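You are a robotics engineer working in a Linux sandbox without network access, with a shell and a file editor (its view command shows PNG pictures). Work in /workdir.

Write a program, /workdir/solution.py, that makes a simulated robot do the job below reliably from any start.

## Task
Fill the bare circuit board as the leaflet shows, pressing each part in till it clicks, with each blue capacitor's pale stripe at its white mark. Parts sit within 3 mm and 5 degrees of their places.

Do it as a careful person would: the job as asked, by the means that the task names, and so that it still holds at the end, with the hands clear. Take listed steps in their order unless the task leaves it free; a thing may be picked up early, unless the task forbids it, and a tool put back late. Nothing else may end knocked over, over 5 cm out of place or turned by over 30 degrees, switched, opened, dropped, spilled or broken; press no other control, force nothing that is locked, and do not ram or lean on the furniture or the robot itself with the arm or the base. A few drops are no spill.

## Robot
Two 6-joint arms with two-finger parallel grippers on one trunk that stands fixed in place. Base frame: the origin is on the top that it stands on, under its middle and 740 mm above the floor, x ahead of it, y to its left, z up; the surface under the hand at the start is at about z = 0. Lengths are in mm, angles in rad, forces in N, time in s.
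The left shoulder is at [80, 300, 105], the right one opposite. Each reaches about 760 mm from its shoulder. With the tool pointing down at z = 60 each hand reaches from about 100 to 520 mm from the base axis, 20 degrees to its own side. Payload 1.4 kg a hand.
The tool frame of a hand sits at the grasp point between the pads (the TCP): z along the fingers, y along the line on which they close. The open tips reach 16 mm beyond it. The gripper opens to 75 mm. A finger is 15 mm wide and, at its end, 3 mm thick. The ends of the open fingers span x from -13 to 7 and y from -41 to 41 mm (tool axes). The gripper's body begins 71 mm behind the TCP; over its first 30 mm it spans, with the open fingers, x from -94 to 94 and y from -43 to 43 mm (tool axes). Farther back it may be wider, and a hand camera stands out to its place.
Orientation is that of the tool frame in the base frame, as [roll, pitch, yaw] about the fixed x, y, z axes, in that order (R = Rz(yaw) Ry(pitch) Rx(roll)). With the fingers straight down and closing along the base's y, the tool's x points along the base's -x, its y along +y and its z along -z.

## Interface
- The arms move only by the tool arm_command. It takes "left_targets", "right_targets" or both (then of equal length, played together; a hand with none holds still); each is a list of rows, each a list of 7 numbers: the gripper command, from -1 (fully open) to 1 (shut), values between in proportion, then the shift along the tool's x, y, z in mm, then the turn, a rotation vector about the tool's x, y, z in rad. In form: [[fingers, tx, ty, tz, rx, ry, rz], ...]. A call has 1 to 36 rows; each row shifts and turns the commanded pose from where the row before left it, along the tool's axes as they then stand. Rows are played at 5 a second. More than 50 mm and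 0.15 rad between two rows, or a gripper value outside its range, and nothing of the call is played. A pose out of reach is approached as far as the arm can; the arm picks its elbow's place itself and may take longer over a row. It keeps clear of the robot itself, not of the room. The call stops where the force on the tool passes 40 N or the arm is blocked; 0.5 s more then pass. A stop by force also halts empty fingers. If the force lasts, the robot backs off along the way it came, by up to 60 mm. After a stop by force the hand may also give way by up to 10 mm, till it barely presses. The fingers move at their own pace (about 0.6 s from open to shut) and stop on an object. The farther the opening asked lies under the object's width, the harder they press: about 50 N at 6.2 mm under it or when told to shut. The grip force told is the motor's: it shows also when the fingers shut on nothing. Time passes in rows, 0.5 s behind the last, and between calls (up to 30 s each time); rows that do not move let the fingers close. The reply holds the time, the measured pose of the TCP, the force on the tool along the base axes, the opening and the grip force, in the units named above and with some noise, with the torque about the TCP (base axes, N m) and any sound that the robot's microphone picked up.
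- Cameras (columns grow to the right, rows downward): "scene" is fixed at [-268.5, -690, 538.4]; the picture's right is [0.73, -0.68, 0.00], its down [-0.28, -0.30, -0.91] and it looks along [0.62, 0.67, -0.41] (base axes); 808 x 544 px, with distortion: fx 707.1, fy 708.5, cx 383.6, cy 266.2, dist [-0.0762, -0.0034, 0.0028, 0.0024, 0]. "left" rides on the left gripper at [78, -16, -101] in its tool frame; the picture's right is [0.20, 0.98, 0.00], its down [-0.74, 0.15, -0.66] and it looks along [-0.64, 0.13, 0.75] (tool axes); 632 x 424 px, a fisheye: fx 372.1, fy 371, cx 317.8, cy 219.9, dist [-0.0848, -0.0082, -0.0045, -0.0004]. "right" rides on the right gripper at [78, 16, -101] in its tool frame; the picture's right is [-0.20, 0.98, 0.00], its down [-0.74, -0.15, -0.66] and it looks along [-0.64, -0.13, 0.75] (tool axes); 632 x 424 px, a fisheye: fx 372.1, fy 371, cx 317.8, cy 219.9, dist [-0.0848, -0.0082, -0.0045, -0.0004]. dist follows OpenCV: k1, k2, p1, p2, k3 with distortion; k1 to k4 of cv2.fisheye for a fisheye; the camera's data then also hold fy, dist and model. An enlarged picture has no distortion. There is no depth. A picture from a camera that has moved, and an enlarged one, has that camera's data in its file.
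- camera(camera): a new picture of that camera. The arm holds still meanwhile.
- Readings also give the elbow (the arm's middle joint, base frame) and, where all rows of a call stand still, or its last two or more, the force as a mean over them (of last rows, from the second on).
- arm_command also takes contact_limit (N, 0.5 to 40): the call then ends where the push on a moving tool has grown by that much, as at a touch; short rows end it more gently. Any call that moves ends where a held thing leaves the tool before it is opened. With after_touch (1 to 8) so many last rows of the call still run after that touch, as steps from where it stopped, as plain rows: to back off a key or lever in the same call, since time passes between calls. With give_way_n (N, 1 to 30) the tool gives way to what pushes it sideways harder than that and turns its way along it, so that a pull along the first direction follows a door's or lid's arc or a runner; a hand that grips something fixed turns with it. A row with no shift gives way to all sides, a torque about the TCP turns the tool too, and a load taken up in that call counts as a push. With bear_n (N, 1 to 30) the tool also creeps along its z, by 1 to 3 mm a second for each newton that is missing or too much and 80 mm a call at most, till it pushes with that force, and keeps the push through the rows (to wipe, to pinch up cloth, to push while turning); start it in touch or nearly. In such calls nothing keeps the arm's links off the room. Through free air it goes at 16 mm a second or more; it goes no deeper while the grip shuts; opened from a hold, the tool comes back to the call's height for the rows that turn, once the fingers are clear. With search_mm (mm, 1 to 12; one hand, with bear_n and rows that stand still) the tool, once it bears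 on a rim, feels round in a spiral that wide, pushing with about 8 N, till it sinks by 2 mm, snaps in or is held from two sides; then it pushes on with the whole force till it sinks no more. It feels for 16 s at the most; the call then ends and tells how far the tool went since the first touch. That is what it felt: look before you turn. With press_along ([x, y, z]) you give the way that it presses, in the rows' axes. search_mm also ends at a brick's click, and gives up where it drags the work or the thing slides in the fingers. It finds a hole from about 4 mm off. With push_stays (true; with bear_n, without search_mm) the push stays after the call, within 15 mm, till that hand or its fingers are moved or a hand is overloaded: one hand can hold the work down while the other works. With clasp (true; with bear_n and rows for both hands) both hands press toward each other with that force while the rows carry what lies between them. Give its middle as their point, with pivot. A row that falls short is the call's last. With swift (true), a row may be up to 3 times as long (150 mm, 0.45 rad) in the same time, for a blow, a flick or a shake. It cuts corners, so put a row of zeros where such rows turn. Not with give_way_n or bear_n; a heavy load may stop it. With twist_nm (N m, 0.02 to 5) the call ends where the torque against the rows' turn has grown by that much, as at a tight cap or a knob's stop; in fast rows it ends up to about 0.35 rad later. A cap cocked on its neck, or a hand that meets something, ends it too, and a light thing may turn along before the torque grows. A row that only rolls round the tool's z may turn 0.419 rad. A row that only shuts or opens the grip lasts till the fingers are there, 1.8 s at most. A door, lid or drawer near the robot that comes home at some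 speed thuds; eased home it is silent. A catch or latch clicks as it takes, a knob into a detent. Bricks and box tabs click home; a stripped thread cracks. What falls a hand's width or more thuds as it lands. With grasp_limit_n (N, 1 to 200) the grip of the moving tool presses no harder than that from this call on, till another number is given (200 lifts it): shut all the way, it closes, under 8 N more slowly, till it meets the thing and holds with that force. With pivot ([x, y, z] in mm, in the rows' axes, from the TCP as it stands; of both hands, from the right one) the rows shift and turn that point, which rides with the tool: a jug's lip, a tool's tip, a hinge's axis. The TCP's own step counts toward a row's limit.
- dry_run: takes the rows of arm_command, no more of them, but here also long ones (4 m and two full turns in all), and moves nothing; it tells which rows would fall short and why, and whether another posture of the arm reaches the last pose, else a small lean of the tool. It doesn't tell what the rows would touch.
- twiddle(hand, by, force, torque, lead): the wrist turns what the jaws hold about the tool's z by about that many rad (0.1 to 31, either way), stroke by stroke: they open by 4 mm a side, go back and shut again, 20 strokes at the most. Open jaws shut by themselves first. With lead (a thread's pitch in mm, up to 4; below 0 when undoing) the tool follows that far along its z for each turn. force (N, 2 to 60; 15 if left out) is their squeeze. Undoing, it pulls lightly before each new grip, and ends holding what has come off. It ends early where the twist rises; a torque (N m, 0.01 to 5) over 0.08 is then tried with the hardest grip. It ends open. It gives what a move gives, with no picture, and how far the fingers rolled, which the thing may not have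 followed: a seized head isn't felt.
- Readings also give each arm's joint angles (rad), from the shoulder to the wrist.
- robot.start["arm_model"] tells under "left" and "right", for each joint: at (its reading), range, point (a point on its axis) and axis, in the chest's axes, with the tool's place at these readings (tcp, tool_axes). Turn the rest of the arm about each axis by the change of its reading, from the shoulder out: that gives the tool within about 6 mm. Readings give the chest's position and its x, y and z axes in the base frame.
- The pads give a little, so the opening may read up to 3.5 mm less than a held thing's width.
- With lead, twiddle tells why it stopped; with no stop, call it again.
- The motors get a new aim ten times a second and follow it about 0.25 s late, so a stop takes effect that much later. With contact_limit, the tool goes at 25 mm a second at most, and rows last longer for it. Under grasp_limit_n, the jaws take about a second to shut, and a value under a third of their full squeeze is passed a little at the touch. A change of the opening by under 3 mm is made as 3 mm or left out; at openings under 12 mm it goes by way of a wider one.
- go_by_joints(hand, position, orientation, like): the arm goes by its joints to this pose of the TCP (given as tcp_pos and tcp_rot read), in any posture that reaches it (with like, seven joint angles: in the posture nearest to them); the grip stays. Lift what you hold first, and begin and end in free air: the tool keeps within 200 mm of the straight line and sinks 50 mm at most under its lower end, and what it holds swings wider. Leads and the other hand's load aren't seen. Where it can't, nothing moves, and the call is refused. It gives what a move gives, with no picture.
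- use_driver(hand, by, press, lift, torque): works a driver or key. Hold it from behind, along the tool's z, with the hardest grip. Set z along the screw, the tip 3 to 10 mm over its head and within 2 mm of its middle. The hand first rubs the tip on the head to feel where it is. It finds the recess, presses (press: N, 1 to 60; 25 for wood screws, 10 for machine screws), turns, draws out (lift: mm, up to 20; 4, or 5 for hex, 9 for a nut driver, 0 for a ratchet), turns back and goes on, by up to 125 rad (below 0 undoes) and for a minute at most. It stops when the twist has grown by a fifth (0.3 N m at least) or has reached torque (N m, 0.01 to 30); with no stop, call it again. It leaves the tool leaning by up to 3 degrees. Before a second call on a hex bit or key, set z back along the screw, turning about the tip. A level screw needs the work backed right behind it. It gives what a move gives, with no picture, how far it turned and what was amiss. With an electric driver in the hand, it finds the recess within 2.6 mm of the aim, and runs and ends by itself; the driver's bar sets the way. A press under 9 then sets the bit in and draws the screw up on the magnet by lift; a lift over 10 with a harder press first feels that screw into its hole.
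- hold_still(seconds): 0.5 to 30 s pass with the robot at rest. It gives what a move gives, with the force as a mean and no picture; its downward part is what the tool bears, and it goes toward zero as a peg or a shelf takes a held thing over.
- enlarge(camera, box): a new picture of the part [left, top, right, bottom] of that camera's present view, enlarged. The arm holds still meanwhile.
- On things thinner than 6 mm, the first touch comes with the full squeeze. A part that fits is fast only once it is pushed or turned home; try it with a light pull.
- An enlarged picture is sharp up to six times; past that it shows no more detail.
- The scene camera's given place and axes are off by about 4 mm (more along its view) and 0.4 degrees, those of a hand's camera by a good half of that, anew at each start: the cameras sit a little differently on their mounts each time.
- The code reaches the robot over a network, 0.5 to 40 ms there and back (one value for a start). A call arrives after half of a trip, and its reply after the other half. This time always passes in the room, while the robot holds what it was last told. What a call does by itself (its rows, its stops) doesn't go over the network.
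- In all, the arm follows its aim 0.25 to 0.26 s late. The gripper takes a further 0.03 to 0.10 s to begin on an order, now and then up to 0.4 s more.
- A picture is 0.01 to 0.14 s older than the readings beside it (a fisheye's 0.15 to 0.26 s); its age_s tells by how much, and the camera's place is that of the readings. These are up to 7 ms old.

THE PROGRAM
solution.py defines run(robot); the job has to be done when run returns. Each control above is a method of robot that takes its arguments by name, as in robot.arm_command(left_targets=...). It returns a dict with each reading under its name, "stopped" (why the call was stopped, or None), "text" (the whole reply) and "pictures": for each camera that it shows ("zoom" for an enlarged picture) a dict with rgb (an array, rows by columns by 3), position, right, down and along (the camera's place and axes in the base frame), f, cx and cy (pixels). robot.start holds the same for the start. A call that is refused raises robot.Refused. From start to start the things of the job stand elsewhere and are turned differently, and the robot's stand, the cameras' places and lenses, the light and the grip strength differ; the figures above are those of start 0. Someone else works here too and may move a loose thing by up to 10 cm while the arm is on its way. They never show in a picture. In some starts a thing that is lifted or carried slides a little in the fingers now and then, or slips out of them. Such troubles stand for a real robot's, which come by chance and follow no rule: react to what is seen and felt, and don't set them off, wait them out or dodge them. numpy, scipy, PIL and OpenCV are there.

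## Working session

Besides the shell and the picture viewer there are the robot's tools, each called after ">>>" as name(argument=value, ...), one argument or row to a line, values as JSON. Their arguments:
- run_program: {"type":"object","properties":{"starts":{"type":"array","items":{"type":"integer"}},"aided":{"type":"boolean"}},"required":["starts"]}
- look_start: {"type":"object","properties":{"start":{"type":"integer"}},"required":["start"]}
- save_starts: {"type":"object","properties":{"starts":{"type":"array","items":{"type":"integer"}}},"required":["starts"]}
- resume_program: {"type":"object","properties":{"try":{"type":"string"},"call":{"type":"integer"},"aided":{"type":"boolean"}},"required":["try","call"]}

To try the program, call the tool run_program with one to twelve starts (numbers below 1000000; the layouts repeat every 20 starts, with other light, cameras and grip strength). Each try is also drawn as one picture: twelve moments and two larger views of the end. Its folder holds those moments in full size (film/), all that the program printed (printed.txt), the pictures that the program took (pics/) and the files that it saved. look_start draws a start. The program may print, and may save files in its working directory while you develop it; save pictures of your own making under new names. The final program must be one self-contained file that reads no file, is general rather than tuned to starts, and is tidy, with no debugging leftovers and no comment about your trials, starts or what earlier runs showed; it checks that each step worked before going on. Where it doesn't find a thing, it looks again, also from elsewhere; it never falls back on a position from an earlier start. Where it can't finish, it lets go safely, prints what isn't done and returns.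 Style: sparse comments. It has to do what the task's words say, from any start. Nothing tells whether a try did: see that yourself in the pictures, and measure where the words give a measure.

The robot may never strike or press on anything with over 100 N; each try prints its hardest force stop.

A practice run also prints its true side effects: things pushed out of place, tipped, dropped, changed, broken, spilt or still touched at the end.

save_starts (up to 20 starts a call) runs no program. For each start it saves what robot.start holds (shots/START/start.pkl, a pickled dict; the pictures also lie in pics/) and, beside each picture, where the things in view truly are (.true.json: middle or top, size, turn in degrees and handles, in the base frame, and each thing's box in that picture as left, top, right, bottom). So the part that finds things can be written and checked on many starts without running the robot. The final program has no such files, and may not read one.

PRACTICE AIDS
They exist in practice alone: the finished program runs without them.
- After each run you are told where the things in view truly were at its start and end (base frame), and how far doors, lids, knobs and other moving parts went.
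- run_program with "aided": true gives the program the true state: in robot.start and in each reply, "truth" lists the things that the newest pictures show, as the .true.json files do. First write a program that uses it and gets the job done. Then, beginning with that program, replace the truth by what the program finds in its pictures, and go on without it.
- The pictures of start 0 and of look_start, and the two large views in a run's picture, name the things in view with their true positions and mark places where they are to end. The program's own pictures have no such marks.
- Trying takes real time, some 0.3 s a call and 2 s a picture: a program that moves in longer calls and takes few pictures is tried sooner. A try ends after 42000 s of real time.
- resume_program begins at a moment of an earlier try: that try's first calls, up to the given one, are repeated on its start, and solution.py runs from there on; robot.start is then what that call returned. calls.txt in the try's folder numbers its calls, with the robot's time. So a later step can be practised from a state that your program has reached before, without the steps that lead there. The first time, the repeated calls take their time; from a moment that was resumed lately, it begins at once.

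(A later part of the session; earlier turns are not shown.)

```bash
cd /workdir && cat src/e_arm.py
```

```text
# ---------------------------------------------------------------- the arms

OPEN = 75.
STRETCHED = .8
SAG = np.array([0, .8, -.7, 5.5, 6, 0]) * 1e-3
BACKLASH = np.array([2.3, .25, .25, .25, .5, .5]) * 1e-3
STICTION = np.array([3.5, 5, 7, 7, 4, 4]) * 1e-3
# The errors of an arm: its joints' offsets, its camera's mount, the controller's own correction, its sag, and its foot's place.
ERROR_SPREAD = np.r_[[.04] * 6, [2.5] * 3, [.005] * 3, 2, 3, 4, .01, .02, .015, [5e-4] * 3, 2e-3, 3e-3, 1e-3, 150, 150]
UNMODELLED = np.diag(np.repeat([.35, .0013], 3) ** 2)
ROOM = Body([lathe([(60, 0), (60, 75)], 'other', sides=10), box(60, 60, (0, 700), 'other'),
             box((780, 900), 2000, (0, 900), 'other'), box((0, 900), (580, 900), (0, 220), 'other')]
            + [box((24, 96), (y - 100, y + 100), (0, 20), 'other') for y in (300, -300)])


class Setback(Exception):
    """A step did not work out; the job looks again and goes on from what it then finds."""


class Balked(Setback):
    """The robot would not go on, to keep clear of itself."""


def weight_torques(q):
    upper = q[..., 1]
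    fore = upper + q[..., 2] - np.pi / 2
    hand = fore + q[..., 3] - np.pi / 2
    wrist = -(.87 + .88 * np.cos(q[..., 4])) * np.sin(hand)
    elbow = wrist + 5.4 * np.cos(fore) + 1.6 * np.sin(fore)
    return np.stack([0 * upper, elbow + 9.1 * np.sin(upper), elbow, wrist, -.6 * np.sin(q[..., 4]) * np.cos(hand), 0 * upper], -1)


def between(A, B, step=20., swing=.1):
    """Poses along the straight line from A to B, without A."""
    spin = log6(inv(A) @ B)[3:]
    count = int(max(1, np.ceil(norm(B[:3, 3] - A[:3, 3]) / step), np.ceil(norm(spin) / swing)))
    share = np.arange(1, count + 1)[:, None] / count
    poses = A @ exp6(share * np.r_[0, 0, 0, spin])
    poses[:, :3, 3] = A[:3, 3] + share * (B[:3, 3] - A[:3, 3])
    return poses


def densify(path, step=40., swing=.135):
    """Joint positions along a path, without its start, close enough together to be rows."""
    if slack(np.array(path)).min() < -.15:
        raise Setback('an arm cannot go that way')
    out = []
    for a, b in zip(path, path[1:]):
        poses = forward(np.linspace(a, b, 13))
        count = np.ceil(12 * max(norm(np.diff(poses[:, :3, 3], axis=0)).max() / step,
                                 angle_between(poses[1:], poses[:-1]).max() / swing, 1e-3))
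        out += list(np.linspace(a, b, int(count) + 1)[1:])
    return np.array(out)


def told_pose(picture):
    return pose(Rotation.from_matrix(np.array([picture[k] for k in ('right', 'down', 'along')]).T).as_matrix(), picture['position'])


def finger_pairs(opening, count=None):
    """Points on both fingers in the tool's frame, for each opening."""
    points = FINGER_POINTS[:count] + np.multiply.outer(opening, [[0, .5, 0]])
    return np.concatenate([points, points * (1, -1, 1)], -2)


class Arm:
    """One arm: its readings, its calibration against the board, its moves and its camera."""

    def __init__(self, robot, name):
        self.robot, self.name, self.side, self.other = robot, name, SIDE[name], None
        self.foot = pose(position=np.array(robot.start['chest position']) + (60, 300 * self.side, 0))
        self.base = shift(-380) @ self.foot
        self.errors, self.doubt, self.sightings = 0 * ERROR_SPREAD, np.diag(ERROR_SPREAD ** 2), []
        self.motors, self.q, self.clicks = None, None, 0
        self.note(robot.start)
        self.aim, self.command, self.adrift, self.trail = self.q, forward(self.q), False, []
        self.opening, self.load = OPEN, None
        self.home = np.array([.12 * self.side, -.05, 1.45, 1., 0, 0])
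        picture = robot.start['pictures'][name]
        self.mount = inv(self.foot @ forward(self.q)) @ told_pose(picture)
        self.palm, self.palm_balls = palm(self.mount)
        self.wide, self.gain = View(picture), np.ones(3)

    def note(self, reply):
        j = self.joints = reply[self.name + '_joint angles']
        q = np.array([-self.side * j[0], j[1], j[3], j[4], self.side * (j[5] - np.pi / 2), self.side * j[6]])
        miss = reply[self.name + '_tcp_pos'] - (self.foot @ forward(q))[:3, 3]
        self.turn_motors(q + np.linalg.pinv(jacobian(q)[:3]) @ miss)
        self.width, self.force = reply[self.name + '_width'], np.array(reply[self.name + '_contact_force'])
        self.clicks += bool(re.search('heard.*(snap|click)', reply.get('text', '')))

    def turn_motors(self, motors):
        """The links trail the motors by their backlash."""
        self.motors, self.q = motors, motors if self.q is None else np.clip(self.q, motors - BACKLASH, motors + BACKLASH)

    @property
    def parked(self):
        return np.abs(self.aim - self.home).max() < .02

    # -- where things truly are

    def true_joints(self, q, errors):
        """The controller makes up for the offsets by one motion of the tool, as far as a small change of the joints gives it."""
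        change = joint_rates(q, errors[..., 12:18] + (errors[..., 2:3] + errors[..., 3:4]) * (232, 0, 0, 0, 0, 0))
        q = q + change / np.maximum(np.abs(change).max(-1, keepdims=True) / .15, 1)
        torques = weight_torques(q)
        return q + errors[..., :6] + (SAG + errors[..., 18:24]) * torques + 1.3e-3 * np.tanh(10 * torques) * (0, 0, 0, 1, 1, 0)

    @property
    def stand(self):
        return shift(*self.errors[24:]) @ self.base

    def tool_at(self, q):
        return self.stand @ forward(self.true_joints(q, self.errors))

    @property
    def tool(self):
        return self.tool_at(self.q)

    def lens(self, errors=None):
        errors = self.errors if errors is None else errors
        return pose(position=errors[..., 6:9]) @ self.mount @ exp6(errors[..., 6:12] * [0, 0, 0, 1, 1, 1])

    def joints_for(self, T):
        true = backward(inv(self.stand) @ T)
        q = true - self.errors[:6]
        for _ in range(5):
            q = q + true - self.true_joints(q, self.errors)
        return q

    def camera_slopes(self, q):
        """The camera's poses at these joint readings, and how each calibration error moves them."""
        errors = self.errors + 1e-5 * np.eye(len(self.errors) + 1, len(self.errors), -1)
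        cameras = shift(*errors[:, 24:].T) @ self.base @ forward(self.true_joints(q[:, None], errors)) @ self.lens(errors)
        return cameras[:, 0], np.swapaxes(twist_at(cameras[:, :1, :3, 3], cameras[:, 1:] @ inv(cameras[:, :1])), 1, 2) / 1e-5

    def learn(self, view, information):
        """Fit the joint offsets, the stand and the camera's mount to all the camera poses seen so far."""
        self.sightings.append((view.q, view.T, information @ np.linalg.inv(np.eye(6) + UNMODELLED @ information)))
        q, seen, weights = map(np.array, zip(*self.sightings))
        trust = np.ones(len(q))
        for step in range(4):
            cameras, slopes = self.camera_slopes(q)
            miss = twist_at(cameras[:, :3, 3], seen @ inv(cameras))
            if step > 1:
                trust = 1 / (1 + np.einsum('ni,nij,nj->n', miss, weights, miss) / 25)
            weighted = np.swapaxes(slopes, 1, 2) @ weights * trust[:, None, None]
            self.doubt = np.linalg.inv((weighted @ slopes).sum(0) + np.diag(ERROR_SPREAD ** -2))
            self.errors = self.errors + self.doubt @ ((weighted @ miss[..., None]).sum(0)[:, 0] - self.errors / ERROR_SPREAD ** 2)

    # -- what the arm takes up

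    def hand_bodies(self, T, opening):
        return [(FINGERS[s], T @ shift(y=s * opening / 2)) for s in (1, -1)] + [(self.palm, T)]

    def bodies(self, q=None, opening=None):
        *links, tool = (self.stand @ T for T in link_frames(self.true_joints(self.q if q is None else q, self.errors)))
        links[0] = links[0] @ shift(-20)
        return list(zip(LINKS, links)) + self.hand_bodies(tool, self.width if opening is None else opening)

    def carried(self):
        return [(self.load.kind.body, self.tool @ self.load.grip)] if self.load else []

    def hand_balls(self, opening, thin=1):
        fingers = finger_pairs(opening)[::thin]
        return np.concatenate([fingers, self.palm_balls[:, :3]]), np.r_[np.zeros(len(fingers)), self.palm_balls[:, 3]]

    def body_gap(self, q, scene, most=15.):
        """Room that the links have in the scene, and that the hand has from its own arm."""
        frames = link_frames(self.true_joints(q, self.errors))
        balls = np.concatenate([apply(self.stand @ T, points) for T, points in zip(frames, LINK_BALLS)], -2)
        gap = clearance(scene, balls, 52, most)
        points, radii = self.hand_balls(40, 5)
        for body, T in zip(LINKS[:2], (frames[0] @ shift(-20), frames[1])):
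            gap = np.minimum(gap, clearance([(body, np.eye(4))], apply(inv(T) @ frames[-1], points), radii + 10, most))
        return gap

    def told_balls(self, q):
        """Middles and radii of balls round the links and the hand, where the readings have them."""
        *links, tool = (self.foot @ T for T in link_frames(q))
        hand = np.r_[[(0, 0, 12, 8), (-25, 0, -30, 18)], self.palm_balls[[0, 4, 12, 25, 29, 30, 31, -1]]]
        middles = np.concatenate([apply(T, points) for T, points in zip(links + [tool], LINK_BALLS + [hand[:, :3]])], -2)
        return middles, np.r_[np.full(middles.shape[-2] - len(hand), 52), hand[:, 3]]

    def berth(self, q, others):
        """Room beyond what the controller keeps between the arms, at worst over the other's postures; it lets only the hands meet."""
        (mine, radii), (theirs, _) = self.told_balls(q), self.other.told_balls(np.array(others))
        reach = np.where(np.maximum.outer(radii, radii) < 52, -np.inf, np.add.outer(radii, radii) + 20)
        return np.min([(norm(mine[..., None, :] - balls) - reach).min((-1, -2)) for balls in theirs], 0)

    def gap(self, q, scene, most=15., as_now=True):
        points, radii = self.hand_balls(max(self.opening, self.width) if as_now else 40)
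        if self.load and as_now:
            extra = apply(self.load.grip, self.load.kind.points)
            points, radii = np.concatenate([points, extra]), np.r_[radii, np.zeros(len(extra))]
        gap = np.minimum(clearance(scene, apply(self.tool_at(q), points), radii, most), self.body_gap(q, scene, most))
        return np.minimum(gap, self.berth(q, [self.other.q, self.other.aim])) if as_now else gap

    # -- moving

    def play(self, qs, **options):
        """Send joint positions as rows."""
        qs = densify([self.aim, *np.clip(qs, LOW + .002, HIGH - .002)], 46, .142)
        for at in range(0, len(qs), 36):
            chunk, rows, command = qs[at:at + 36], [], self.command
            for T in forward(chunk):
                # The controller rounds each row, so the next row makes up for it.
                step = log6(inv(command) @ T)
                rows.append([1 - 2 * self.opening / OPEN, *step[:3].round(1).tolist(), *step[3:].round(4).tolist()])
                command = command @ exp6(rows[-1][1:])
            reply = self.robot.arm_command(**{self.name + '_targets': rows}, **options)
            short = re.search(r'out of reach\D*(\d*)', reply['text'])
            for q in chunk[:-1] if not (reply['stopped'] or short) else []:
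                self.turn_motors(np.clip(self.motors, q - 2 * STICTION, q + 2 * STICTION))
            self.note(reply)
            self.other.note(reply)
            passed, self.aim, self.command = [self.aim, *chunk], chunk[-1], command
            if reply['stopped']:
                for arm in (self, self.other):
                    arm.halt_at(arm.motors)
                raise Setback(f"the {self.name} arm stopped: {reply['stopped']}")
            if short:
                row = min(int(short[1] or 0), len(chunk))
                way = np.linspace(*passed[row - 1:row + 1], 20) if row else [self.motors]
                self.halt_at(min(way, key=lambda q: norm(q - self.motors)))
                raise Balked(f'the {self.name} arm could not reach')

    def halt_at(self, q):
        self.aim, self.command, self.adrift = q, forward(q), True

    def reset_command(self):
        """After a stop or many rows the commanded pose is known only roughly; this sets it outright."""
        T = self.foot @ self.command
        with contextlib.suppress(self.robot.Refused):
            reply = self.robot.go_by_joints(hand=self.name, position=T[:3, 3].tolist(), like=list(self.joints),
                                            orientation=Rotation.from_matrix(T[:3, :3]).as_euler('xyz').tolist())
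            self.note(reply)
            self.other.note(reply)
            self.adrift = False

    def follow(self, path, step=40.):
        qs = list(densify([self.aim, *path], step))
        last = [self.aim, *qs][-2]
        self.play(qs[:-1] + [.35 * last + .65 * qs[-1], .08 * last + .92 * qs[-1], qs[-1], qs[-1]])

    def glide(self, T, step=8.):
        """Go in a straight line, with the command ahead of each joint by its friction."""
        path = self.joints_for(between(self.tool, T, step))
        if slack(path).min() < -.02:
            raise Setback(f'the {self.name} arm cannot go that way')
        self.follow(path + .8 * STICTION * np.clip((path[-1] - self.q) / .003, -1, 1))

    def away(self, T, move, pivot=np.zeros(3)):
        """Joint positions from a pose along a straight move; where the wrist runs out, the tool leans about the pivot."""
        pivot, path, least = apply(T, pivot), [], 0
        axis = unit(np.cross(pivot - self.stand[:3, 3], UP))
        leaning = about(pivot, np.outer(np.radians(np.arange(0, 45, 2)), np.r_[0, 0, 0, axis])) @ T
        for step in np.linspace(0, move, int(norm(move) / 9) + 2):
            options = self.joints_for(pose(position=step) @ leaning[least:least + 5])
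            good = np.flatnonzero(slack(options) > .02)
            if not len(good):
                break
            path.append(options[good[0]])
            least += good[0]
        return path

    def set_opening(self, opening):
        self.opening = float(np.clip(opening, 0, OPEN))
        self.play([self.aim] * 5)

    def route(self, goal, scene, margin=14.):
        """Joint positions to pass on a free way to the goal, or None."""
        ends = self.gap(np.array([self.q, goal]), scene, margin)

        def free(a, b):
            qs = densify([a, b], 14, .09)
            places = self.tool_at(qs)[:, :3, 3]
            allowed = [gap - 1 + .15 * norm(places - self.tool_at(q)[:3, 3]) for gap, q in zip(ends, (self.q, goal))]
            return (self.gap(qs, scene, margin) >= np.minimum(np.minimum(*allowed), margin - 1)).all()

        def raised(q):
            T = self.tool_at(q)
            options = [q, *self.joints_for(np.array([shift(z=50) @ T, T @ shift(z=-50)])),
                       q - (0, .15, .05, 0, 0, 0), q - (0, .35, .15, 0, 0, 0), q - (0, .6, .1, 0, 0, 0)]
            return [o for o in options if slack(o) > 0 or o is q]

        def length(path):
            return norm(np.diff([self.q, *path], axis=0) * (1, 1, 1, .5, .4, .3)).sum()

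        known = {}

        def passable(path):
            for a, b in zip([self.q, *path], path):
                key = a.tobytes() + b.tobytes()
                if key not in known:
                    known[key] = np.array_equal(a, b) or free(a, b)
                if not known[key]:
                    return False
            return True

        pairs = sorted(([a, b, goal] for a in raised(self.q) for b in raised(goal)), key=length)
        detours = (self.q + goal) / 2 + RANDOM.normal(0, 1, (200, 6)) * (.4, .4, .4, .4, .4, .6) - (0, .3, .1, 0, 0, 0)
        detours = detours[slack(detours) > .05]
        detours = detours[self.gap(detours, scene, margin) >= margin][:12]
        longer = sorted(([a, via, b, goal] for a, b, _ in pairs for via in detours), key=length)
        return next(filter(passable, pairs + [[*self.trail[-2::-1], goal]] + longer), None)

    def travel(self, goal, scene, path=None):
        for berth in (20, 40, 60):
            path = path or self.route(goal, scene) or self.route(goal, scene, 8)
            if path is None:
                break
            try:
                self.trail = [self.q] + [q for q, before in zip(path, [None, *path]) if q is not before and q is not self.q]
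                self.follow(self.trail[1:])
                return (self.adrift or self.parked) and self.reset_command()
            except Balked:
                path = None
                scene = scene + [(body, pose(position=offset) @ T) for body, T in self.other.bodies()[2:]
                                 for offset in berth * np.vstack([np.eye(3), -np.eye(3)])]
        raise Setback(f'the {self.name} arm has no free way')

    def settle(self, T, point=np.zeros(3), within=.7):
        """Work against the joints' friction till a point of the tool is where the pose T has it."""
        goal, levers = self.joints_for(T), np.maximum(norm(jacobian(self.q, point)[:3].T), 60)
        for leeway in (1, 1, 1.2, 1.5, 1.8, 2.2, 2.6, 3):
            if norm(apply(self.tool, point) - apply(T, point)) < within * leeway and angle_between(self.tool, T) < .015 * leeway:
                break
            miss, ahead = goal - self.q, self.aim - self.q
            push = np.sign(miss) * np.maximum(np.sign(miss) * ahead, .6 * STICTION) + .8 * miss
            self.play([self.q + np.where(np.abs(miss) * levers > .5 * within * leeway, np.clip(push, -.025, .025), .7 * ahead)] * 2)
        return norm(apply(self.tool, point) - apply(T, point))

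    # -- looking

    def outlooks(self, targets, distance, elevation, count=4000):
        """Joint positions that show a target above the fingers, with the direction that each looks from."""
        around, up = RANDOM.uniform(0, 2 * np.pi, count), np.radians(RANDOM.uniform(*elevation, count))
        targets = np.atleast_2d(targets)[RANDOM.integers(len(np.atleast_2d(targets)), size=count)]
        cameras = (pose(position=targets) @ turn(Z, around) @ turn(Y, np.pi / 2 + up) @ shift(z=-RANDOM.uniform(*distance, count))
                   @ turn(Z, RANDOM.uniform(-np.pi, np.pi, count)) @ turn(Y, RANDOM.uniform(-.25, .25, count))
                   @ turn(X, -RANDOM.uniform(.28, .38, count)))
        q = self.joints_for(cameras @ inv(self.lens()))
        keep = (slack(q) > .08) & (q[:, 1] > -1) & (q[:, 2] > STRETCHED)
        return q[keep], cameras[keep]

    def look(self, point=None, radius=None):
        """A wide picture, or an enlarged one of a ball."""
        if point is None:
            picture = self.robot.camera(camera=self.name)['pictures'][self.name]
        else:
            local = apply(inv(self.tool @ self.lens()), point)
            centre, half = self.wide.project_local(local), np.clip(self.wide.focus[0] * radius / norm(local), 40, 200)
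            centre = np.clip(centre, half / 2, self.wide.size - half / 2)
            bounds = np.r_[np.maximum(centre - half, 0), np.minimum(centre + half, self.wide.size - 1)]
            picture = self.robot.enlarge(camera=self.name, box=[int(v) for v in bounds])['pictures']['zoom']
        self.turn_motors(backward(inv(self.foot) @ told_pose(picture) @ inv(self.mount)))
        view = View(picture, self.tool @ self.lens(), self.hand_bodies(inv(self.lens()), self.width)[:2] + [(RAILS, inv(self.lens()))],
                    self.bodies()[:2] + self.other.bodies())
        slopes = self.camera_slopes(self.q[None])[1][0]
        view.sureness = np.linalg.inv(slopes @ self.doubt @ slopes.T + 2 * UNMODELLED)
        view.name, view.gain, view.q = self.name, self.gain, self.q
        return view
```

```bash
cd /workdir && cat src/i_hands.py
```

```text
# ---------------------------------------------------------------- handling a part

DETOUR = 2 * (STICTION + BACKLASH) + .005
PECK_DEPTH = 5.
BEARING = 3.
PRESSES = (6, 11, 16, 21, 26, 30, 34)
FLEX = np.array([0, .8, .8, 5.5, 6, 0]) * 1e-6 * STIFFNESS


def sureness(T, lengths, angle):
    """Information on a pose, from its spreads along the axes of T."""
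    out = np.eye(6) / angle ** 2
    out[:3, :3] = T[:3, :3] / np.square(lengths) @ T[:3, :3].T
    return out


def feet(kind):
    """The points of a part that have to find their places on the board."""
    return np.array([(0, y, 5.) for y in (-15, 15)]) if kind is FUSE else np.c_[kind.pins, np.full(len(kind.pins), -PIN)]


class Misfit:
    """How far a part's feet are above and beside their places, for the nearest pose that fills the same place as the goal."""

    def __init__(self, kind, T, goal):
        if kind is FUSE:
            roll = (inv(goal) @ T)[:3, :3]
            goal = goal @ about(kind.middle, [0, 0, 0, 0, np.arctan2(roll[X, Z] - roll[Z, X], roll[X, X] + roll[Z, Z]), 0])
        offsets = apply(T, feet(kind)) - apply(goal, feet(kind))
        self.goal, self.angle = goal, angle_between(T, goal)
        self.height, self.aside = offsets[:, Z].mean(), norm(offsets[:, :2]).max()
        depth = PIN + 1.2 * (kind is FUSE) - offsets[:, Z].max()
        self.in_line = self.angle < .07 and self.aside < .8 and depth > -2.4
        self.entered = depth > .15 and self.aside < 1 + 1.5 * (depth > 1 + (kind is FUSE)) + (depth > 2.5 and kind is not FUSE)
        self.near = self.angle < .07 and self.aside < 2.8
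        self.at_rim = kind is not FUSE and ((norm(offsets[:, :2]) < 3) & (offsets[:, Z] < PIN + 1)).any()


class Hands(Planner):
    def zoom(self, arm, part, T, margin=12.):
        return arm.look(apply(T, part.kind.middle), part.kind.body.radius + margin)

    def track(self, part, T, views, spread, held=False):
        """The part's fit in these views, from where it should be; None if it isn't there."""
        kind, scene = part.kind, self.things(part)
        clues = [Clues(view, scene, apply(T, kind.middle)) for view in views]
        fit = follow_up(kind, T, clues, scene, spread)
        return fit if fit.edges > .3 and (held or fit.edges > .4 and fit.quality > .5) else None

    def way_out(self, arm, T, length=STAND_OFF):
        """Joint positions along the roomiest of some straight ways from a tool pose into free air."""
        scene = self.obstacles(arm)
        paths = [arm.away(T, length * unit(up * UP - (1 - up) * T[:3, Z])) for up in (1, .5, 0)]
        paths = [np.array(path) for path in paths if len(path) > 1]
        return max(paths, key=lambda path: (arm.gap(path[1:], scene, 5) + 3).sum(), default=np.zeros((0, 6)))

    def withdraw(self, arm):
        path = self.way_out(arm, arm.tool)
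        if len(path):
            arm.follow(path[1:])

    @contextlib.contextmanager
    def going_for(self, arm, tool):
        """After a setback on the way to a tool pose, later plans shun it."""
        try:
            yield
        except Setback:
            self.mishaps.append((arm, tool))
            raise

    def come_down(self, arm, T):
        with self.going_for(arm, T):
            path = self.way_out(arm, T)
            if not len(path):
                raise Setback(f'the {arm.name} arm has no way down')
            arm.travel(path[-1], self.obstacles(arm))
            arm.follow(path[-2::-1])

    def let_go(self, arm, wider=5.):
        arm.load = None
        arm.set_opening(max(arm.width + 1 + wider, 12))

    def forget(self, part, near):
        self.loose = [other for other in self.loose if other is not part]
        self.last_seen = near * (1, 1, 0)

    def spread_fingers(self, part, grip):
        """The opening, and the shift along it, that leave each finger the most room between the part and other things."""
        gaps, tool, best = np.arange(.5, 6.1, .5), part.T @ grip.G, []
        for side in (1, -1):
            points = apply(tool, (FINGER_POINTS + np.multiply.outer(grip.width / 2 + gaps, [[0, 1, 0]])) * (1, side, 1))
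            room = clearance(self.things(part), points + 2 * UP, 0, 2.5)
            best.append(gaps[np.argmax(np.minimum(gaps, room) + .05 * gaps)])
        return min(grip.width + sum(best), OPEN), (best[0] - best[1]) / 2

    def close_on(self, arm, part, T, grip, aside=0.):
        """From the stand-off, bring the open fingers round the part at pose T and shut them."""
        goal = T @ grip.G @ shift(y=aside)
        clear = min(TIP + 3 - apply(inv(grip.G), part.kind.bulk.corners)[:, Z].min(), STAND_OFF)
        for back in (clear, 0):
            arm.glide(goal @ shift(z=-back))
            miss = arm.settle(goal @ shift(z=-back), 10 * UP)
        if miss < 2.5:
            arm.set_opening(0)
        if miss >= 2.5 or abs(arm.width + 1 - grip.width) > 2.5:
            arm.set_opening(max(arm.width + 4, grip.width + 6))
            arm.glide(goal @ shift(z=-STAND_OFF))
            raise Setback(f'the {arm.name} hand did not get hold of the {part.kind.name}')

    def note_grip(self, arm, part, T):
        part.grip = inv(arm.tool) @ T
        part.hold.G = inv(part.grip)[None]

    def take_on(self, arm, part, grip):
        self.loose = [other for other in self.loose if other is not part]
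        arm.load, arm.other.load, part.hold = part, None, grip[None]
        part.hold.cost = np.zeros(1)
        self.note_grip(arm, part, arm.tool @ inv(grip.G))

    def check_grip(self, arm):
        """See how the part sits in the fingers."""
        part = arm.load
        view = self.zoom(arm, part, arm.tool @ part.grip)
        T = arm.tool @ part.grip
        fit = self.track(part, T, [view], sureness(arm.tool, (1.2, .6, 1.2), .05), True)
        if fit:
            self.note_grip(arm, part, fit.each[0])
        return fit

    def confirm(self, arm, part):
        """The lying part's pose as the hand over it sees it. One that is hard to see from there is believed once it was found twice more."""
        kind = part.kind
        fit = self.track(part, part.T, [self.zoom(arm, part, part.T)], sureness(np.eye(4), (2.5, 2.5, 1), .06))
        if fit and same_pose(kind, fit.each[0], part.T, 9, .2 if fit.edges > .5 else .08):
            return fit.each[0]
        if sum(other.kind is kind and same_pose(kind, other.T, part.T, 2, .1) for other in self.unseen) > 1:
            return part.T
        self.unseen.append(part)
        raise Setback(f'the {kind.name} is not where it was')

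    def pick(self, arm, part, grip):
        self.park(arm.other)
        arm.opening, aside = self.spread_fingers(part, grip)
        with self.going_for(arm, part.T @ grip.G):
            arm.travel(arm.joints_for(part.T @ grip.G @ shift(y=aside, z=-STAND_OFF)), self.obstacles(arm))
            try:
                self.close_on(arm, part, self.confirm(arm, part), grip, aside)
            except Setback:
                self.forget(part, part.middle)
                raise
        self.take_on(arm, part, grip)
        self.withdraw(arm)
        self.check_grip(arm)

    def hand_over(self, part, leg):
        giver, taker, grip = leg.giver, leg.taker, leg.second
        self.park(taker)
        giver.travel(giver.joints_for(leg.meeting @ inv(part.grip)), self.obstacles(giver))
        taker.opening = min(grip.width + 8, OPEN)
        taker.travel(taker.joints_for(giver.tool @ part.grip @ grip.G @ shift(z=-STAND_OFF)), self.obstacles(taker))
        before = part.grip
        views = [self.zoom(arm, part, giver.tool @ part.grip, 16) for arm in (taker, giver)]
        views[0].sureness = np.linalg.inv(np.linalg.inv(views[0].sureness) + np.diag(np.repeat([1.5, .008], 3) ** 2))
        fit = self.track(part, giver.tool @ part.grip, views, sureness(giver.tool, (1.2, .6, 1.2), .05), True)
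        if not fit:
            raise Setback(f'the {part.kind.name} was not seen in the {giver.name} hand')
        self.note_grip(giver, part, fit.each[1])
        rooms = [hands_apart(giver, Grips(inv(held)[None], part.hold.width, *[None] * 3), taker, grip[None], 8)[0, 0]
                 for held in (before, part.grip)]
        if not same_pose(part.kind, before, part.grip, 6, .25) or rooms[1] < min(rooms[0] - .7, 1):
            raise Setback(f'the {part.kind.name} has shifted in the fingers')
        self.close_on(taker, part, fit.each[0], grip)
        self.let_go(giver, 8)
        self.take_on(taker, part, grip)
        giver.glide(giver.tool @ shift(z=-STAND_OFF - 6))
        self.check_grip(taker)
        self.park(giver)

    def put_down(self, arm, part, goal):
        self.park(arm.other)
        T = goal @ inv(part.grip)
        self.come_down(arm, shift(z=5) @ T)
        arm.settle(shift(z=5) @ T, within=1.5)
        arm.glide(shift(z=-1.5) @ T)
        part.T = arm.tool @ part.grip
        part.T[Z, 3] = goal[Z, 3]
        self.loose.append(part)
        self.let_go(arm, 8)
        self.withdraw(arm)
        fit = self.track(part, part.T, [self.zoom(arm, part, part.T)], sureness(np.eye(4), (2.5, 2.5, .5), .08))
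        if not fit or unlikely(part.kind, fit.T, self.things(part)) > 1:
            self.forget(part, part.middle)
        else:
            part.T = resting(part.kind, fit.T, self.things(part))

    def fix_of(self, arm):
        """The motion that takes the arm's camera from where it is reckoned to be to where its picture shows it."""
        return self.sight(arm, unsure=True).T @ inv(arm.tool @ arm.lens())

    def watch(self, arm, part, goal, fixes):
        """Bring the other arm's camera to where it sees the part over its place, from across the holder's view."""
        kind, watcher = part.kind, arm.other
        centre = apply(goal, kind.middle / 2) + 6 * UP
        down, near = arm.joints_for(shift(z=[0, 1]) @ goal @ inv(part.grip))
        up = down + (PIN + 15) * (near - down)
        pressed = np.array([up, down, down + PRESSES[2] * pressing(down, apply(part.grip, feet(kind).mean(0)))])
        qs, cameras = watcher.outlooks(centre, (170, 350), (14, 55), 24000)
        eyes, own = cameras[:, :3, 3], unit((arm.tool @ arm.lens())[:3, 3] - centre)
        rays = unit(eyes - centre)
        cost = 2 * (rays @ own) ** 2 + (1 + (kind is CHOKE)) * (unit(rays[:, :2]) @ unit(own[:2])) ** 2 + norm(eyes - centre) / 400
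        order = np.argsort(cost)[:4000]
        order = order[watcher.berth(qs[order], pressed) >= 18]
        order = order[watcher.gap(qs[order], self.obstacles(watcher) + arm.bodies(up)[-3:], 18) >= 18][:900]
        order = order[watcher.body_gap(qs[order], [body for q in pressed for body in arm.bodies(q)]) > 10]
        order = [i for i in order[::len(order) // 250 + 1] if arm.body_gap(pressed, watcher.bodies(qs[i])).min() > 10]
        scene = self.things() + arm.bodies()
        telling = kind.points[(kind.points[:, Z] < 4) | (kind is not CHOKE)]
        telling = apply(shift(z=PIN) @ goal, np.concatenate([telling[::len(telling) // 25], *[feet(kind)] * 3]))
        around = circle(kind.size[:2].max() / 2 + 8, BOARD_TOP + 1, *goal[:2, 3], 16)
        order.sort(key=lambda i: cost[i] - 3 * in_sight(scene, eyes[i], telling).mean() - in_sight(scene, eyes[i], around).mean())
        with contextlib.suppress(Setback):
            if self.visit(watcher, qs[order], 18) is not None:
                fixes[watcher] = self.fix_of(watcher)

    def dismiss(self, watcher, fixes):
        fixes.pop(watcher, None)
        with contextlib.suppress(Setback):
            self.park(watcher)

    def gauge(self, arm, part, goal, fixes):
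        """The held part's fit over the board; fixes keeps what each camera's pose had to be corrected by."""
        views = []
        for each, fix in fixes.items():
            view = each.look(apply(inv(fix) @ goal, part.kind.middle / 2) + 5 * UP, part.kind.body.radius + 26)
            told, view.T = view.T, fix @ view.T
            if not self.anchor(view, False, LANDMARKS[:1], .47):
                view.sureness = view.sureness / 9
            fixes[each] = view.T @ inv(told)
            views.append(view)
        return self.track(part, fixes[arm] @ arm.tool @ part.grip, views, sureness(arm.tool, (1.2, .8, 1.2), .05), True)

    def peck(self, arm, aim, height):
        """Rise, and come down on the aim with every joint turning the same way each time."""
        lift = arm.joints_for(shift(z=1) @ arm.tool_at(aim)) - aim
        sides = np.where(np.abs(lift) > 3e-4, np.sign(lift), (1, -1, -1, 1, 1, 1))
        top = aim + sides * np.maximum(DETOUR - 9 * np.abs(lift), 0)
        top = top + lift * (18 - arm.tool_at(top)[Z, 3] + arm.tool_at(aim)[Z, 3])
        rise = [arm.q + mm * lift for mm in (0, 4, 9, 13)] if height < PIN + 3 else []
        arm.play(rise + [top, top] + [aim + mm * lift for mm in (18, 17, 14, 11, 9, 7.2, 5.4, 4, 2.7, 1.6, .7, 0, 0)])

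    def press(self, arm, part, miss, fixes, clicks):
        """Push straight down, harder and harder, till the part clicks; tells whether its pins were in their holes."""
        tool, base, trim, entered = arm.tool, arm.q, np.zeros(6), miss.entered
        foot = apply(part.grip, feet(part.kind).mean(0))
        push = pressing(base, foot)
        with contextlib.suppress(Setback):
            for force in PRESSES:
                if force == PRESSES[2]:
                    self.dismiss(arm.other, fixes)
                aim = base + force * push + trim
                arm.play([*np.linspace(arm.aim, aim, 6)[1:], aim])
                if arm.clicks > clicks:
                    break
                flex = force * push * FLEX
                bent = arm.tool_at(arm.q - flex)
                if force == PRESSES[1] and not entered:
                    fit = self.gauge(arm, part, miss.goal, {**fixes, arm: fixes[arm] @ bent @ inv(arm.tool)})
                    entered = fit and Misfit(part.kind, fit.T, miss.goal).entered
                    if not entered:
                        break
                sunk = np.clip(apply(tool, foot) - apply(bent, foot), 0, 7)[Z]
                base = arm.joints_for(shift(z=-sunk) @ tool) + flex
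                trim[3:] += .7 * (base - arm.q)[3:]
        arm.play([*np.linspace(arm.aim, arm.q + 2 * push, 8)[1:], arm.q])
        return entered

    def slide(self, arm, part, T, miss, hardest):
        """Draw the pins over the board towards their holes, harder and harder, till they sink in or have passed them."""
        foot, start = apply(part.grip, feet(part.kind).mean(0)), arm.tool
        target = miss.goal @ inv(T) @ start
        begin, end = apply(start, foot), apply(target, foot) + PIN * UP
        way, pull = unit((end - begin) * (1, 1, 0)), np.zeros(3)
        base = arm.joints_for(pose(position=begin - apply(target, foot)) @ target)
        for _ in np.arange(0, hardest, .4):
            push = pressing(base, foot, pull - BEARING * UP)
            arm.play([base + push] * 2)
            # The pads and the joints' play give, so the readings run ahead of the pins.
            left = end - apply(arm.tool_at(arm.q - push * FLEX), foot) + .6 * pull
            if left[Z] > 1 or left @ way < -.8:
                break
            pull += .4 * unit(left * (1, 1, 0) + 1.5 * way)
        arm.play([arm.q + BEARING * pressing(base, foot)] * 2)

    def comes_free(self, arm, part, miss, fixes):
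        """Raise the pins just off the board. If they stick at their holes the board comes along, and they go back down."""
        tool, down, foot = arm.tool, arm.q, apply(part.grip, feet(part.kind).mean(0))
        for rise in (1.6, 2.6):
            arm.settle(shift(z=rise) @ tool, foot, .5)
            fit = self.gauge(arm, part, miss.goal, fixes)
            if fit and Misfit(part.kind, fit.T, miss.goal).height > max(miss.height + .8, PIN + .5):
                return True
        arm.play([down + BEARING * pressing(down, foot)] * 4)
        return False

    def drive_home(self, arm, part, goal, fixes):
        """Set the part down lightly, see by how much it misses, and try again till it can be pressed in."""
        kind, clicks, pecks, forced, slides, fit = part.kind, arm.clicks, 0, 0, 0, None
        aim = arm.joints_for(inv(fixes[arm]) @ shift(z=PIN + 1) @ goal @ inv(part.grip))
        self.peck(arm, aim, PIN + 9)
        landed = arm.q
        while True:
            fit = self.gauge(arm, part, goal, fixes) or forced and fit
            if not fit:
                self.watch(arm, part, goal, fixes)
                fit = self.gauge(arm, part, goal, fixes)
            if not fit:
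                raise Setback(f'the {kind.name} was not seen over its place')
            self.note_grip(arm, part, inv(fixes[arm]) @ fit.each[0])
            miss, tool = Misfit(kind, fit.T, goal), arm.tool
            goal = miss.goal
            if miss.entered and forced:
                if forced > 3 or forced > 2 and miss.height < .5:
                    return fit.T, miss.height < .5
                # A part that is held askew jams; let go for a moment, it settles into its holes.
                arm.set_opening(max(arm.width + 6, 12))
                arm.set_opening(0)
            scatter = .06 * max(pecks - 4, 0)
            if miss.entered or miss.in_line and not forced or arm.clicks > clicks:
                entered = self.press(arm, part, miss, fixes, clicks)
                if arm.clicks > clicks:
                    return goal, True
                if entered:
                    forced += 1
                    self.watch(arm, part, goal, fixes)
                    continue
                scatter = .5
            if miss.at_rim and slides < 7 and (slides % 3 < 2 and miss.near or not self.comes_free(arm, part, miss, fixes)):
                self.slide(arm, part, fit.T, miss, 3 + .6 * slides)
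                slides += 1
                continue
            if pecks == 12:
                self.mishaps.append((arm, arm.tool))
                raise Setback(f'the {kind.name} did not go into its place')
            if miss.angle > .4 or not len(self.holds(arm, part, goal, part.hold, True, 2)):
                raise Setback(f'the {kind.name} has shifted in the fingers')
            motion = shift(*RANDOM.normal(0, scatter, 2), miss.height) @ goal @ inv(fit.T)
            aim = aim + (arm.joints_for(motion @ tool) - landed) * (1 if pecks < 2 else .75)
            above = Misfit(kind, arm.tool_at(aim) @ inv(tool) @ fit.T, goal).height
            aim = arm.joints_for(shift(z=(PIN - PECK_DEPTH if miss.aside < 6 else PIN + 1) - above) @ arm.tool_at(aim))
            self.peck(arm, aim, miss.height)
            landed, pecks, forced, slides = arm.q, pecks + 1, 0, 0

    def push_home(self, part, goal):
        """Press on the top of a part that stands in its place but has not clicked."""
        T = pose(position=part.middle - part.kind.middle)
        options = {arm: self.holds(arm, part, T, pokes_on(part.kind), True, .7) for arm in self.arms}
        leg = cheapest(Leg(pokes.cost[0], arm, pokes[0], T) for arm, pokes in options.items() if len(pokes))
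        if not leg:
            raise Setback(f'there is no way to press on the {part.kind.name}')
        arm, clicks, tool = leg.giver, leg.giver.clicks, T @ leg.first.G
        self.park(arm.other)
        arm.set_opening(0)
        self.come_down(arm, shift(z=12) @ tool)
        tool = inv(self.fix_of(arm)) @ tool
        arm.glide(shift(z=3) @ tool)
        arm.settle(shift(z=3) @ tool, TIP * UP)
        arm.glide(shift(z=-1) @ tool)
        part.grip = inv(leg.first.G)
        self.press(arm, part, Misfit(part.kind, T, T), {}, clicks)
        if arm.clicks > clicks:
            part.T, part.fast = goal, True
        self.mishaps.append((arm, tool))
        self.withdraw(arm)
        if not part.fast and not self.track(part, part.T, [self.zoom(arm, part, part.T)], sureness(T, (1, 1, 2), .03), True):
            self.seated.remove(part)
            self.forget(part, part.middle)
            raise Setback(f'the {part.kind.name} has come out of its place')

    def insert(self, arm, part, leg):
        self.park(arm.other)
        self.come_down(arm, shift(z=PIN + 10) @ leg.goal @ inv(part.grip))
        fixes = {arm: self.fix_of(arm)}
        self.watch(arm, part, leg.goal, fixes)
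        part.T, part.fast = self.drive_home(arm, part, leg.goal, fixes)
        part.place = leg.place
        self.seated.append(part)
        self.let_go(arm)
        self.dismiss(arm.other, fixes)
        self.withdraw(arm)
        for _ in range(2):
            if not part.fast:
                self.push_home(part, leg.goal)
```

```bash
cd /workdir && cat src/j_job.py dev/run.py
```

```text
# ---------------------------------------------------------------- the job

EASES = (0, .7, 1.4)


class Job(Hands):
    def __init__(self, robot):
        super().__init__(robot)
        self.last_seen, self.in_the_way = None, None

    def begin(self):
        for arm in self.arms:
            if not arm.parked and not arm.sightings:
                arm.follow([arm.q - (0, .15, .05, 0, 0, 0)])
            arm.opening = 0
        for arm in self.arms:
            self.park(arm)
        self.survey()

    def open_places(self):
        return [place for place in LEAFLET if not any(part.place is place for part in self.seated)]

    @property
    def held(self):
        return [arm.load for arm in self.arms if arm.load]

    def look_round(self, centre, radius):
        area, views = SEARCH_AREA[self.within_reach(SEARCH_AREA) & (norm(SEARCH_AREA - centre) < radius)], []
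        for arm in sorted(self.arms, key=lambda arm: arm.parked):
            mine = area[(area[:, Y] * arm.side > -30) | (radius < 150)]
            if len(mine) and (not views or radius >= 150):
                self.park(arm.other)
                arm.opening = 0
                views += self.scan(arm, mine)
        if views:
            self.search(views, area)

    def find_again(self):
        """Look for a part that has moved or fallen, in wider and wider circles."""
        near, self.last_seen, count = self.last_seen, None, len(self.loose)
        for radius in (45, 130, 260):
            if len(self.loose) == count and self.missing():
                self.look_round(near, radius)

    def find(self, kind):
        """Look all over for a part; one that was taken for a like one is looked at anew."""
        alike = {other for _, kinds, _ in SIGNS if kind in kinds for other in kinds}
        for doubted in ((), alike):
            self.loose = [part for part in self.loose if part.kind not in doubted]
            self.look_round(np.zeros(3), np.inf)
            if any(part.kind is kind for part in self.loose):
                return
        raise Setback(f'no {kind.name} was found')

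    def set_aside(self, part):
        """The next move that takes a part to a free spot."""
        for steady, ease in itertools.product((True, False), EASES):
            starts = self.starts(part, ease)
            leg = (self.leg(part, starts, self.rests(part, 60, steady), lambda arm: [], False, ease) if steady or self.held else
                   cheapest(Leg(grips.cost[0], arm, grips[0], None) for arm, grips in starts.items()))
            if leg:
                break
        else:
            self.in_the_way, self.mishaps = None, []
            if not self.held:
                self.forget(part, part.middle)
            raise Setback(f'there is no way to set the {part.kind.name} aside')
        if self.held:
            self.in_the_way = None
            self.put_down(leg.giver, part, leg.goal)
        else:
            self.pick(leg.giver, part, leg.first)

    def neighbour(self, parts):
        """A loose part that may be keeping the hands off these."""
        gaps = {other: min(clearance([(other.kind.bulk, other.T)], apply(part.T, part.kind.points), 0, 50) for part in parts)
                for other in self.loose if other not in parts}
        return min((other for other, gap in gaps.items() if gap < 45), key=gaps.get, default=None)

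    def step(self, places):
        """Do the next move towards filling one of these places, which are all for one kind of part."""
        kind = places[0][0]
        if self.last_seen is not None and not self.held:
            return self.find_again()
        strays = [part for part in self.held + self.loose if part is self.in_the_way or part.kind is not kind
                  and (part in self.held or (np.abs(part.middle[:2]) < (70, 100)).all())]
        if strays and (not self.held or strays[0] in self.held):
            return self.set_aside(strays[0])
        parts = self.held or [part for part in self.loose if part.kind is kind]
        if not parts:
            return self.find(kind)
        for ease in EASES[len(self.held):]:
            leg, part = self.plan(parts, places, ease)
            if leg:
                break
        else:
            self.in_the_way = not self.held and self.neighbour(parts) or parts[0]
            raise Setback(f'there is no way to handle the {kind.name}')
        if not self.held:
            self.pick(leg.giver, part, leg.first)
        elif leg.taker:
            self.hand_over(part, leg)
        elif leg.place:
            self.insert(leg.giver, part, leg)
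        else:
            self.put_down(leg.giver, part, leg.goal)

    def recover(self):
        """Find out what each hand still holds, and bring the hands into free air."""
        for arm in sorted(self.arms, key=lambda arm: arm.load is not None):
            with contextlib.suppress(Setback):
                arm.set_opening(arm.opening)
                if arm.load and arm.width < arm.load.hold.width[0] - 6:
                    self.forget(arm.load, arm.tool[:3, 3])
                    arm.load = None
                if not arm.load and arm.width > arm.opening + 2:
                    self.let_go(arm, 8)
                for _ in range(2):
                    if arm.gap(arm.q[None], self.obstacles(arm))[0] < 10:
                        self.withdraw(arm)
                if arm.load:
                    self.check_grip(arm)

    def attempt(self, action, *arguments):
        try:
            action(*arguments)
            return True
        except (Setback, ValueError, self.robot.Refused) as trouble:
            print(trouble)
            with contextlib.suppress(ValueError, self.robot.Refused):
                self.recover()
            return False

    def fill(self, kind):
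        """Fill the open places of one kind, as long as that gets anywhere."""
        setbacks = steps = 0
        while setbacks < 24 and steps < 90 and (places := [place for place in self.open_places() if place[0] is kind]):
            done, steps = len(self.seated), steps + 1
            if not self.attempt(self.step, places):
                setbacks += 1
                if self.held and setbacks % 3 == 0:
                    self.in_the_way = self.held[0]
            if len(self.seated) > done:
                setbacks = steps = 0

    def work(self):
        if self.surveyed or any(self.attempt(self.begin) for _ in range(3)):
            for kind in KINDS * 2:
                self.fill(kind)

    def lay_down(self, arm):
        """Lower what the hand holds onto whatever is under it."""
        path = np.array([arm.q, *arm.away(arm.tool, -400 * UP)])
        room = arm.gap(path, self.obstacles(arm), 5)
        arm.follow(path[:1 + np.argmax(np.r_[room[1:], 0] < 1)])
        self.let_go(arm, 8)
        self.withdraw(arm)

    def finish(self):
        for _ in range(3):
            if self.held:
                self.attempt(self.set_aside, self.held[0])
        for arm in self.arms:
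            if arm.load:
                self.attempt(self.lay_down, arm)
        for arm in self.arms * 2:
            self.attempt(self.park, arm)
        for kind, x, y in self.open_places() + [part.place for part in self.seated if not part.fast]:
            print(f'Not done: the {kind.name} at ({x}, {y}) mm from the middle of the board.')


def run(robot):
    cv2.setNumThreads(1)
    job = Job(robot)
    job.work()
    job.finish()

import sys,pickle,time,io,os,traceback,re
SEEN=set(); MOVES=[]; TRUTH=[]
LOG=[]; CALLS=[0]; T00=[0]
def pack(v): return dict(new=1,jpg=cv2.imencode('.png',v.rgb)[1],T=v.T,focus=v.focus,middle=v.middle,bend=v.bend,sureness=v.sureness,name=v.name,gain=v.gain,riding=[T for b,T in v.riding],standing=[T for b,T in v.standing])
def shared():
    S={'ROOM':ROOM,'RAILS':RAILS}
    for k in KINDS: S['k'+k.name]=k
    for i,p in enumerate(LEAFLET): S[f'p{i}']=p
    return S
def dump_job(job):
    S={id(v):k for k,v in shared().items()}; S[id(job.robot)]='robot'
    class P(pickle.Pickler):
        def persistent_id(s,o): return S.get(id(o)) or (('cls',o.__name__) if isinstance(o,type) and globals().get(o.__name__) is o and o.__name__!='Rotation' else None)
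    f=io.BytesIO(); P(f).dump(job); return f.getvalue()
def load_job(data,robot):
    S=dict(shared(),robot=robot)
    class U(pickle.Unpickler):
        def persistent_load(s,k): return globals()[k[1]] if isinstance(k,tuple) else S[k]
    job=U(io.BytesIO(data)).load(); job.__dict__.setdefault('mishaps',[]); job.__dict__.setdefault('unseen',[])
    for a in job.arms:
        if len(a.errors)==24 and a.sightings:
            class V: pass
            S=a.sightings; a.errors=0*ERROR_SPREAD; a.base=shift(-380)@a.foot
            for n in (2,4,8,len(S),len(S)):
                a.sightings=S[:n-1]; v=V(); v.q,v.T,W=S[n-1]; a.learn(v,W@np.linalg.inv(np.eye(6)-UNMODELLED@W))
    return job
class Counted:
    def __init__(s,r): s.r=r; s.start=r.start; s.Refused=r.Refused; s.t=0
    def __getattr__(s,n):
        def f(**k):
            CALLS[0]+=1; o=getattr(s.r,n)(**k); s.t=o.get('time_s',s.t); TRUTH[:]=o.get('truth') or TRUTH
            if n=='arm_command':
                h='left' if 'left_targets' in k else 'right'
                odd=[l for l in o['text'].split('\n') if not l.startswith(('time_s','left_','right_','chest'))and l.strip()]
                odd=[l for l in odd if re.sub(r'[-\d.]+','',l) not in SEEN or 'heard' in l or 'short' in l]; SEEN.update(re.sub(r'[-\d.]+','',l) for l in odd)
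                if odd or o['stopped']: say('   !',h,o['stopped'],odd)
            return o
        return f
def truth_of(T,kind):
    b=[t for t in TRUTH if t['name']=='bare board']; c=[t for t in TRUTH if kind.name.split()[-1] in t['name'] and 'centre' in t]
    if not b or not c: return ''
    B=np.array(b[0]['centre'])*(1,1,0); t=min(c,key=lambda t:norm(np.array(t['centre'])-B-T[:3,3]))
    return 'T(%.1f %.1f %.1f) tilt %s'%(*(np.array(t['centre'])-B),t.get('tilt'))
def say(*a): OUT.write(' '.join(str(x) for x in (CALLS[0],)+a)+'\n'); OUT.flush()
def wrap(cls,name,before=None,after=None):
    f=getattr(cls,name)
    def g(self,*a,**k):
        if before: before(self,*a,**k)
        o=f(self,*a,**k)
        if after: after(o,self,*a,**k)
        return o
    setattr(cls,name,g)
def instrument():
    def tracked(fit,job,part,T,views,spread,held=False):
        LOG.append(dict(tag='track',call=CALLS[0],kind=part.kind.name,T=T,spread=spread,views=[pack(v) for v in views],fit=fit and dict(vars(fit),kind=None),scene=[(p.kind.name,p.T) for p in job.loose+job.seated if p is not part]))
        c=apply(T,part.kind.middle)
        if fit: say('   fit',f'#{len(LOG)-1} e{fit.edges:.2f} c{fit.colour:.2f}',*[twist_at(c,e@inv(T))*np.repeat([1,57.3],3) for e in fit.each])
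        else: say('   fit',f'#{len(LOG)-1} NONE')
    wrap(Hands,'track',after=tracked)
    def inspected(o,job,point,kinds,radius,without=None):
        fit,views=o; LOG.append(dict(tag='inspect',call=CALLS[0],point=point,kinds=[k.name for k in kinds],fit=fit and dict(vars(fit),kind=fit.kind.name),views=[pack(v) for v in views],scene=[(p.kind.name,p.T) for p in job.loose+job.seated]))
        say(' inspect',f'#{len(LOG)-1}',point,fit and f'{fit.kind.name} q{fit.quality:.2f} lead{fit.lead:.0f} n{len(views)}')
    wrap(Cell,'inspect',after=inspected)
    def gauged(fit,job,arm,part,goal,fixes):
        if not fit: return
        m=Misfit(part.kind,fit.T,goal); miss=apply(fit.T,feet(part.kind))-apply(m.goal,feet(part.kind))
        say({'press':'  probe','comes_free':'  lift'}.get(sys._getframe(2).f_code.co_name,'  peck'),' '.join(str(x) for x in miss),log6(fit.T@inv(m.goal))[3:]*57.3,'IN'*int(m.entered),len(fixes),truth_of(fit.T,part.kind))
    wrap(Hands,'gauge',after=gauged)
    def planned(o,job,parts,places,ease=0):
        leg,p=o; say('plan',parts[0].kind.name,ease,leg and f"{leg.giver.name[0]}{leg.taker.name[0] if leg.taker else ''}{'' if leg.place else '>put'} {leg.cost:.1f}",f'{time.process_time()-T00[0]:.0f}s')
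    wrap(Planner,'plan',lambda *a,**k:T00.__setitem__(0,time.process_time()),planned)
    for n in('pick','hand_over','put_down','insert','find','find_again','set_aside','recover','push_home'): wrap(Job,n,lambda job,*a,n=n:say(' '+n,f't={job.robot.t:.0f}'))
    N=[0]
    def sighted(view,job,arm,point=None,radius=None,unsure=False):
        if unsure:
            LOG.append(dict(tag='sight',call=CALLS[0],views=[pack(view)],fit=None,q=view.q,scene=[(p.kind.name,p.T) for p in job.loose+job.seated]))
            c=view.eye+150*view.T[:3,2]; say('   sight',f'#{len(LOG)-1}',arm.name,twist_at(c,view.T@inv(OLD[0]))*np.repeat([1,57.3],3),twist_at(c,view.T@inv(arm.tool@arm.lens()))[:3])
    OLD=[0]; wrap(Arm,'look',None,lambda v,*a:OLD.__setitem__(0,v.T)); wrap(Cell,'sight',after=sighted)
    def moved(text,arm,qs,**k):
        MOVES.append((CALLS[0],arm.name,np.array(qs),arm.motors,arm.force,sys._getframe(2).f_code.co_name))
        if MOVES[-1][-1]=='press': say('   press',(arm.q-arm.aim)*1e3,arm.force,(arm.tool@sys._getframe(2).f_locals["part"].grip)[:3,3])
        elif MOVES[-1][-1]=='slide':
            L=sys._getframe(2).f_locals; say('   slide',L['pull'],apply(arm.tool_at(arm.q-L['push']*FLEX),L['foot'])-L['end'],arm.force)
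        elif np.abs(arm.q-arm.aim).max()>.035: say('   OFF',arm.name,(arm.q-arm.aim)*1e3)
    wrap(Arm,'play',after=moved)
    wrap(Arm,'settle',lambda arm,T,point=np.zeros(3),*a,**k:N.__setitem__(0,(CALLS[0],norm(apply(arm.tool,point)-apply(T,point)))),lambda o,arm,*a,**k:say('   settle',f'{N[0][1]:.1f}->{o:.1f} in {CALLS[0]-N[0][0]}'))
    wrap(Arm,'set_opening',None,lambda o,arm,w,**k:say('   width',arm.name,f'{w:.1f} {arm.width:.1f}'))
    wrap(Arm,'reset_command',None,lambda o,arm:(arm.adrift or not arm.parked or np.abs(arm.q-arm.aim).max()>.015) and say('   reset',arm.name,arm.adrift,(arm.q-arm.aim)*1e3))
    wrap(Job,'step',lambda job,places:CK.__setitem__(CALLS[0],dump_job(job)))
    rec=Job.recover
    def recover(job):
        if sys.exc_info()[0] and not issubclass(sys.exc_info()[0],Setback): say('SETBACK',traceback.format_exc())
        rec(job)
    Job.recover=recover
    NS=[0]
    def told(s,*a):
        say('SETBACK',*a); Exception.__init__(s,*a); NS[0]+=1
        if NS[0]>36: raise KeyboardInterrupt
    Setback.__init__=told
CK={}
import builtins
def print(*a):
    if str(a[0]).startswith('Not done'): say(*a)
def run(robot):
    global OUT
    np.set_printoptions(precision=1,suppress=True,linewidth=200); cv2.setNumThreads(1)
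    OUT=open('trace.txt','w'); instrument(); robot=Counted(robot); job=None
    try:
        if RESUME:
            CALLS[0]=RESUME[1]; job=load_job({k:v for f in __import__('glob').glob(f'/workdir/runs/{RESUME[0]}/ck*.pkl') for k,v in pickle.load(open(f,'rb')).items()}[RESUME[1]],robot)
        else:
            job=Job(robot)
        if LIMIT:
            step=Job.step; n0=len(job.seated)
            def limited(self,places):
                if len(self.seated)>=n0+LIMIT: raise KeyboardInterrupt
                step(self,places)
            Job.step=limited
        job.work(); job.finish()
    except KeyboardInterrupt: pass
    except Exception: say(traceback.format_exc()); builtins.print(traceback.format_exc()[-600:])
    finally:
        if job: CK[CALLS[0]]=dump_job(job)
        pickle.dump(MOVES,open('moves.pkl','wb')); K=list(CK.items())
        for i in range(0,len(K),20): pickle.dump(dict(K[i:i+20]),open(f'ck{i//20:02d}.pkl','wb'))
        for i in range(0,len(LOG),16): pickle.dump(LOG[i:i+16],open(f'log{i//16:02d}.pkl','wb'))
    builtins.print(len(job.seated),'seated',CALLS[0],'calls',round(time.process_time()),'s cpu')
```

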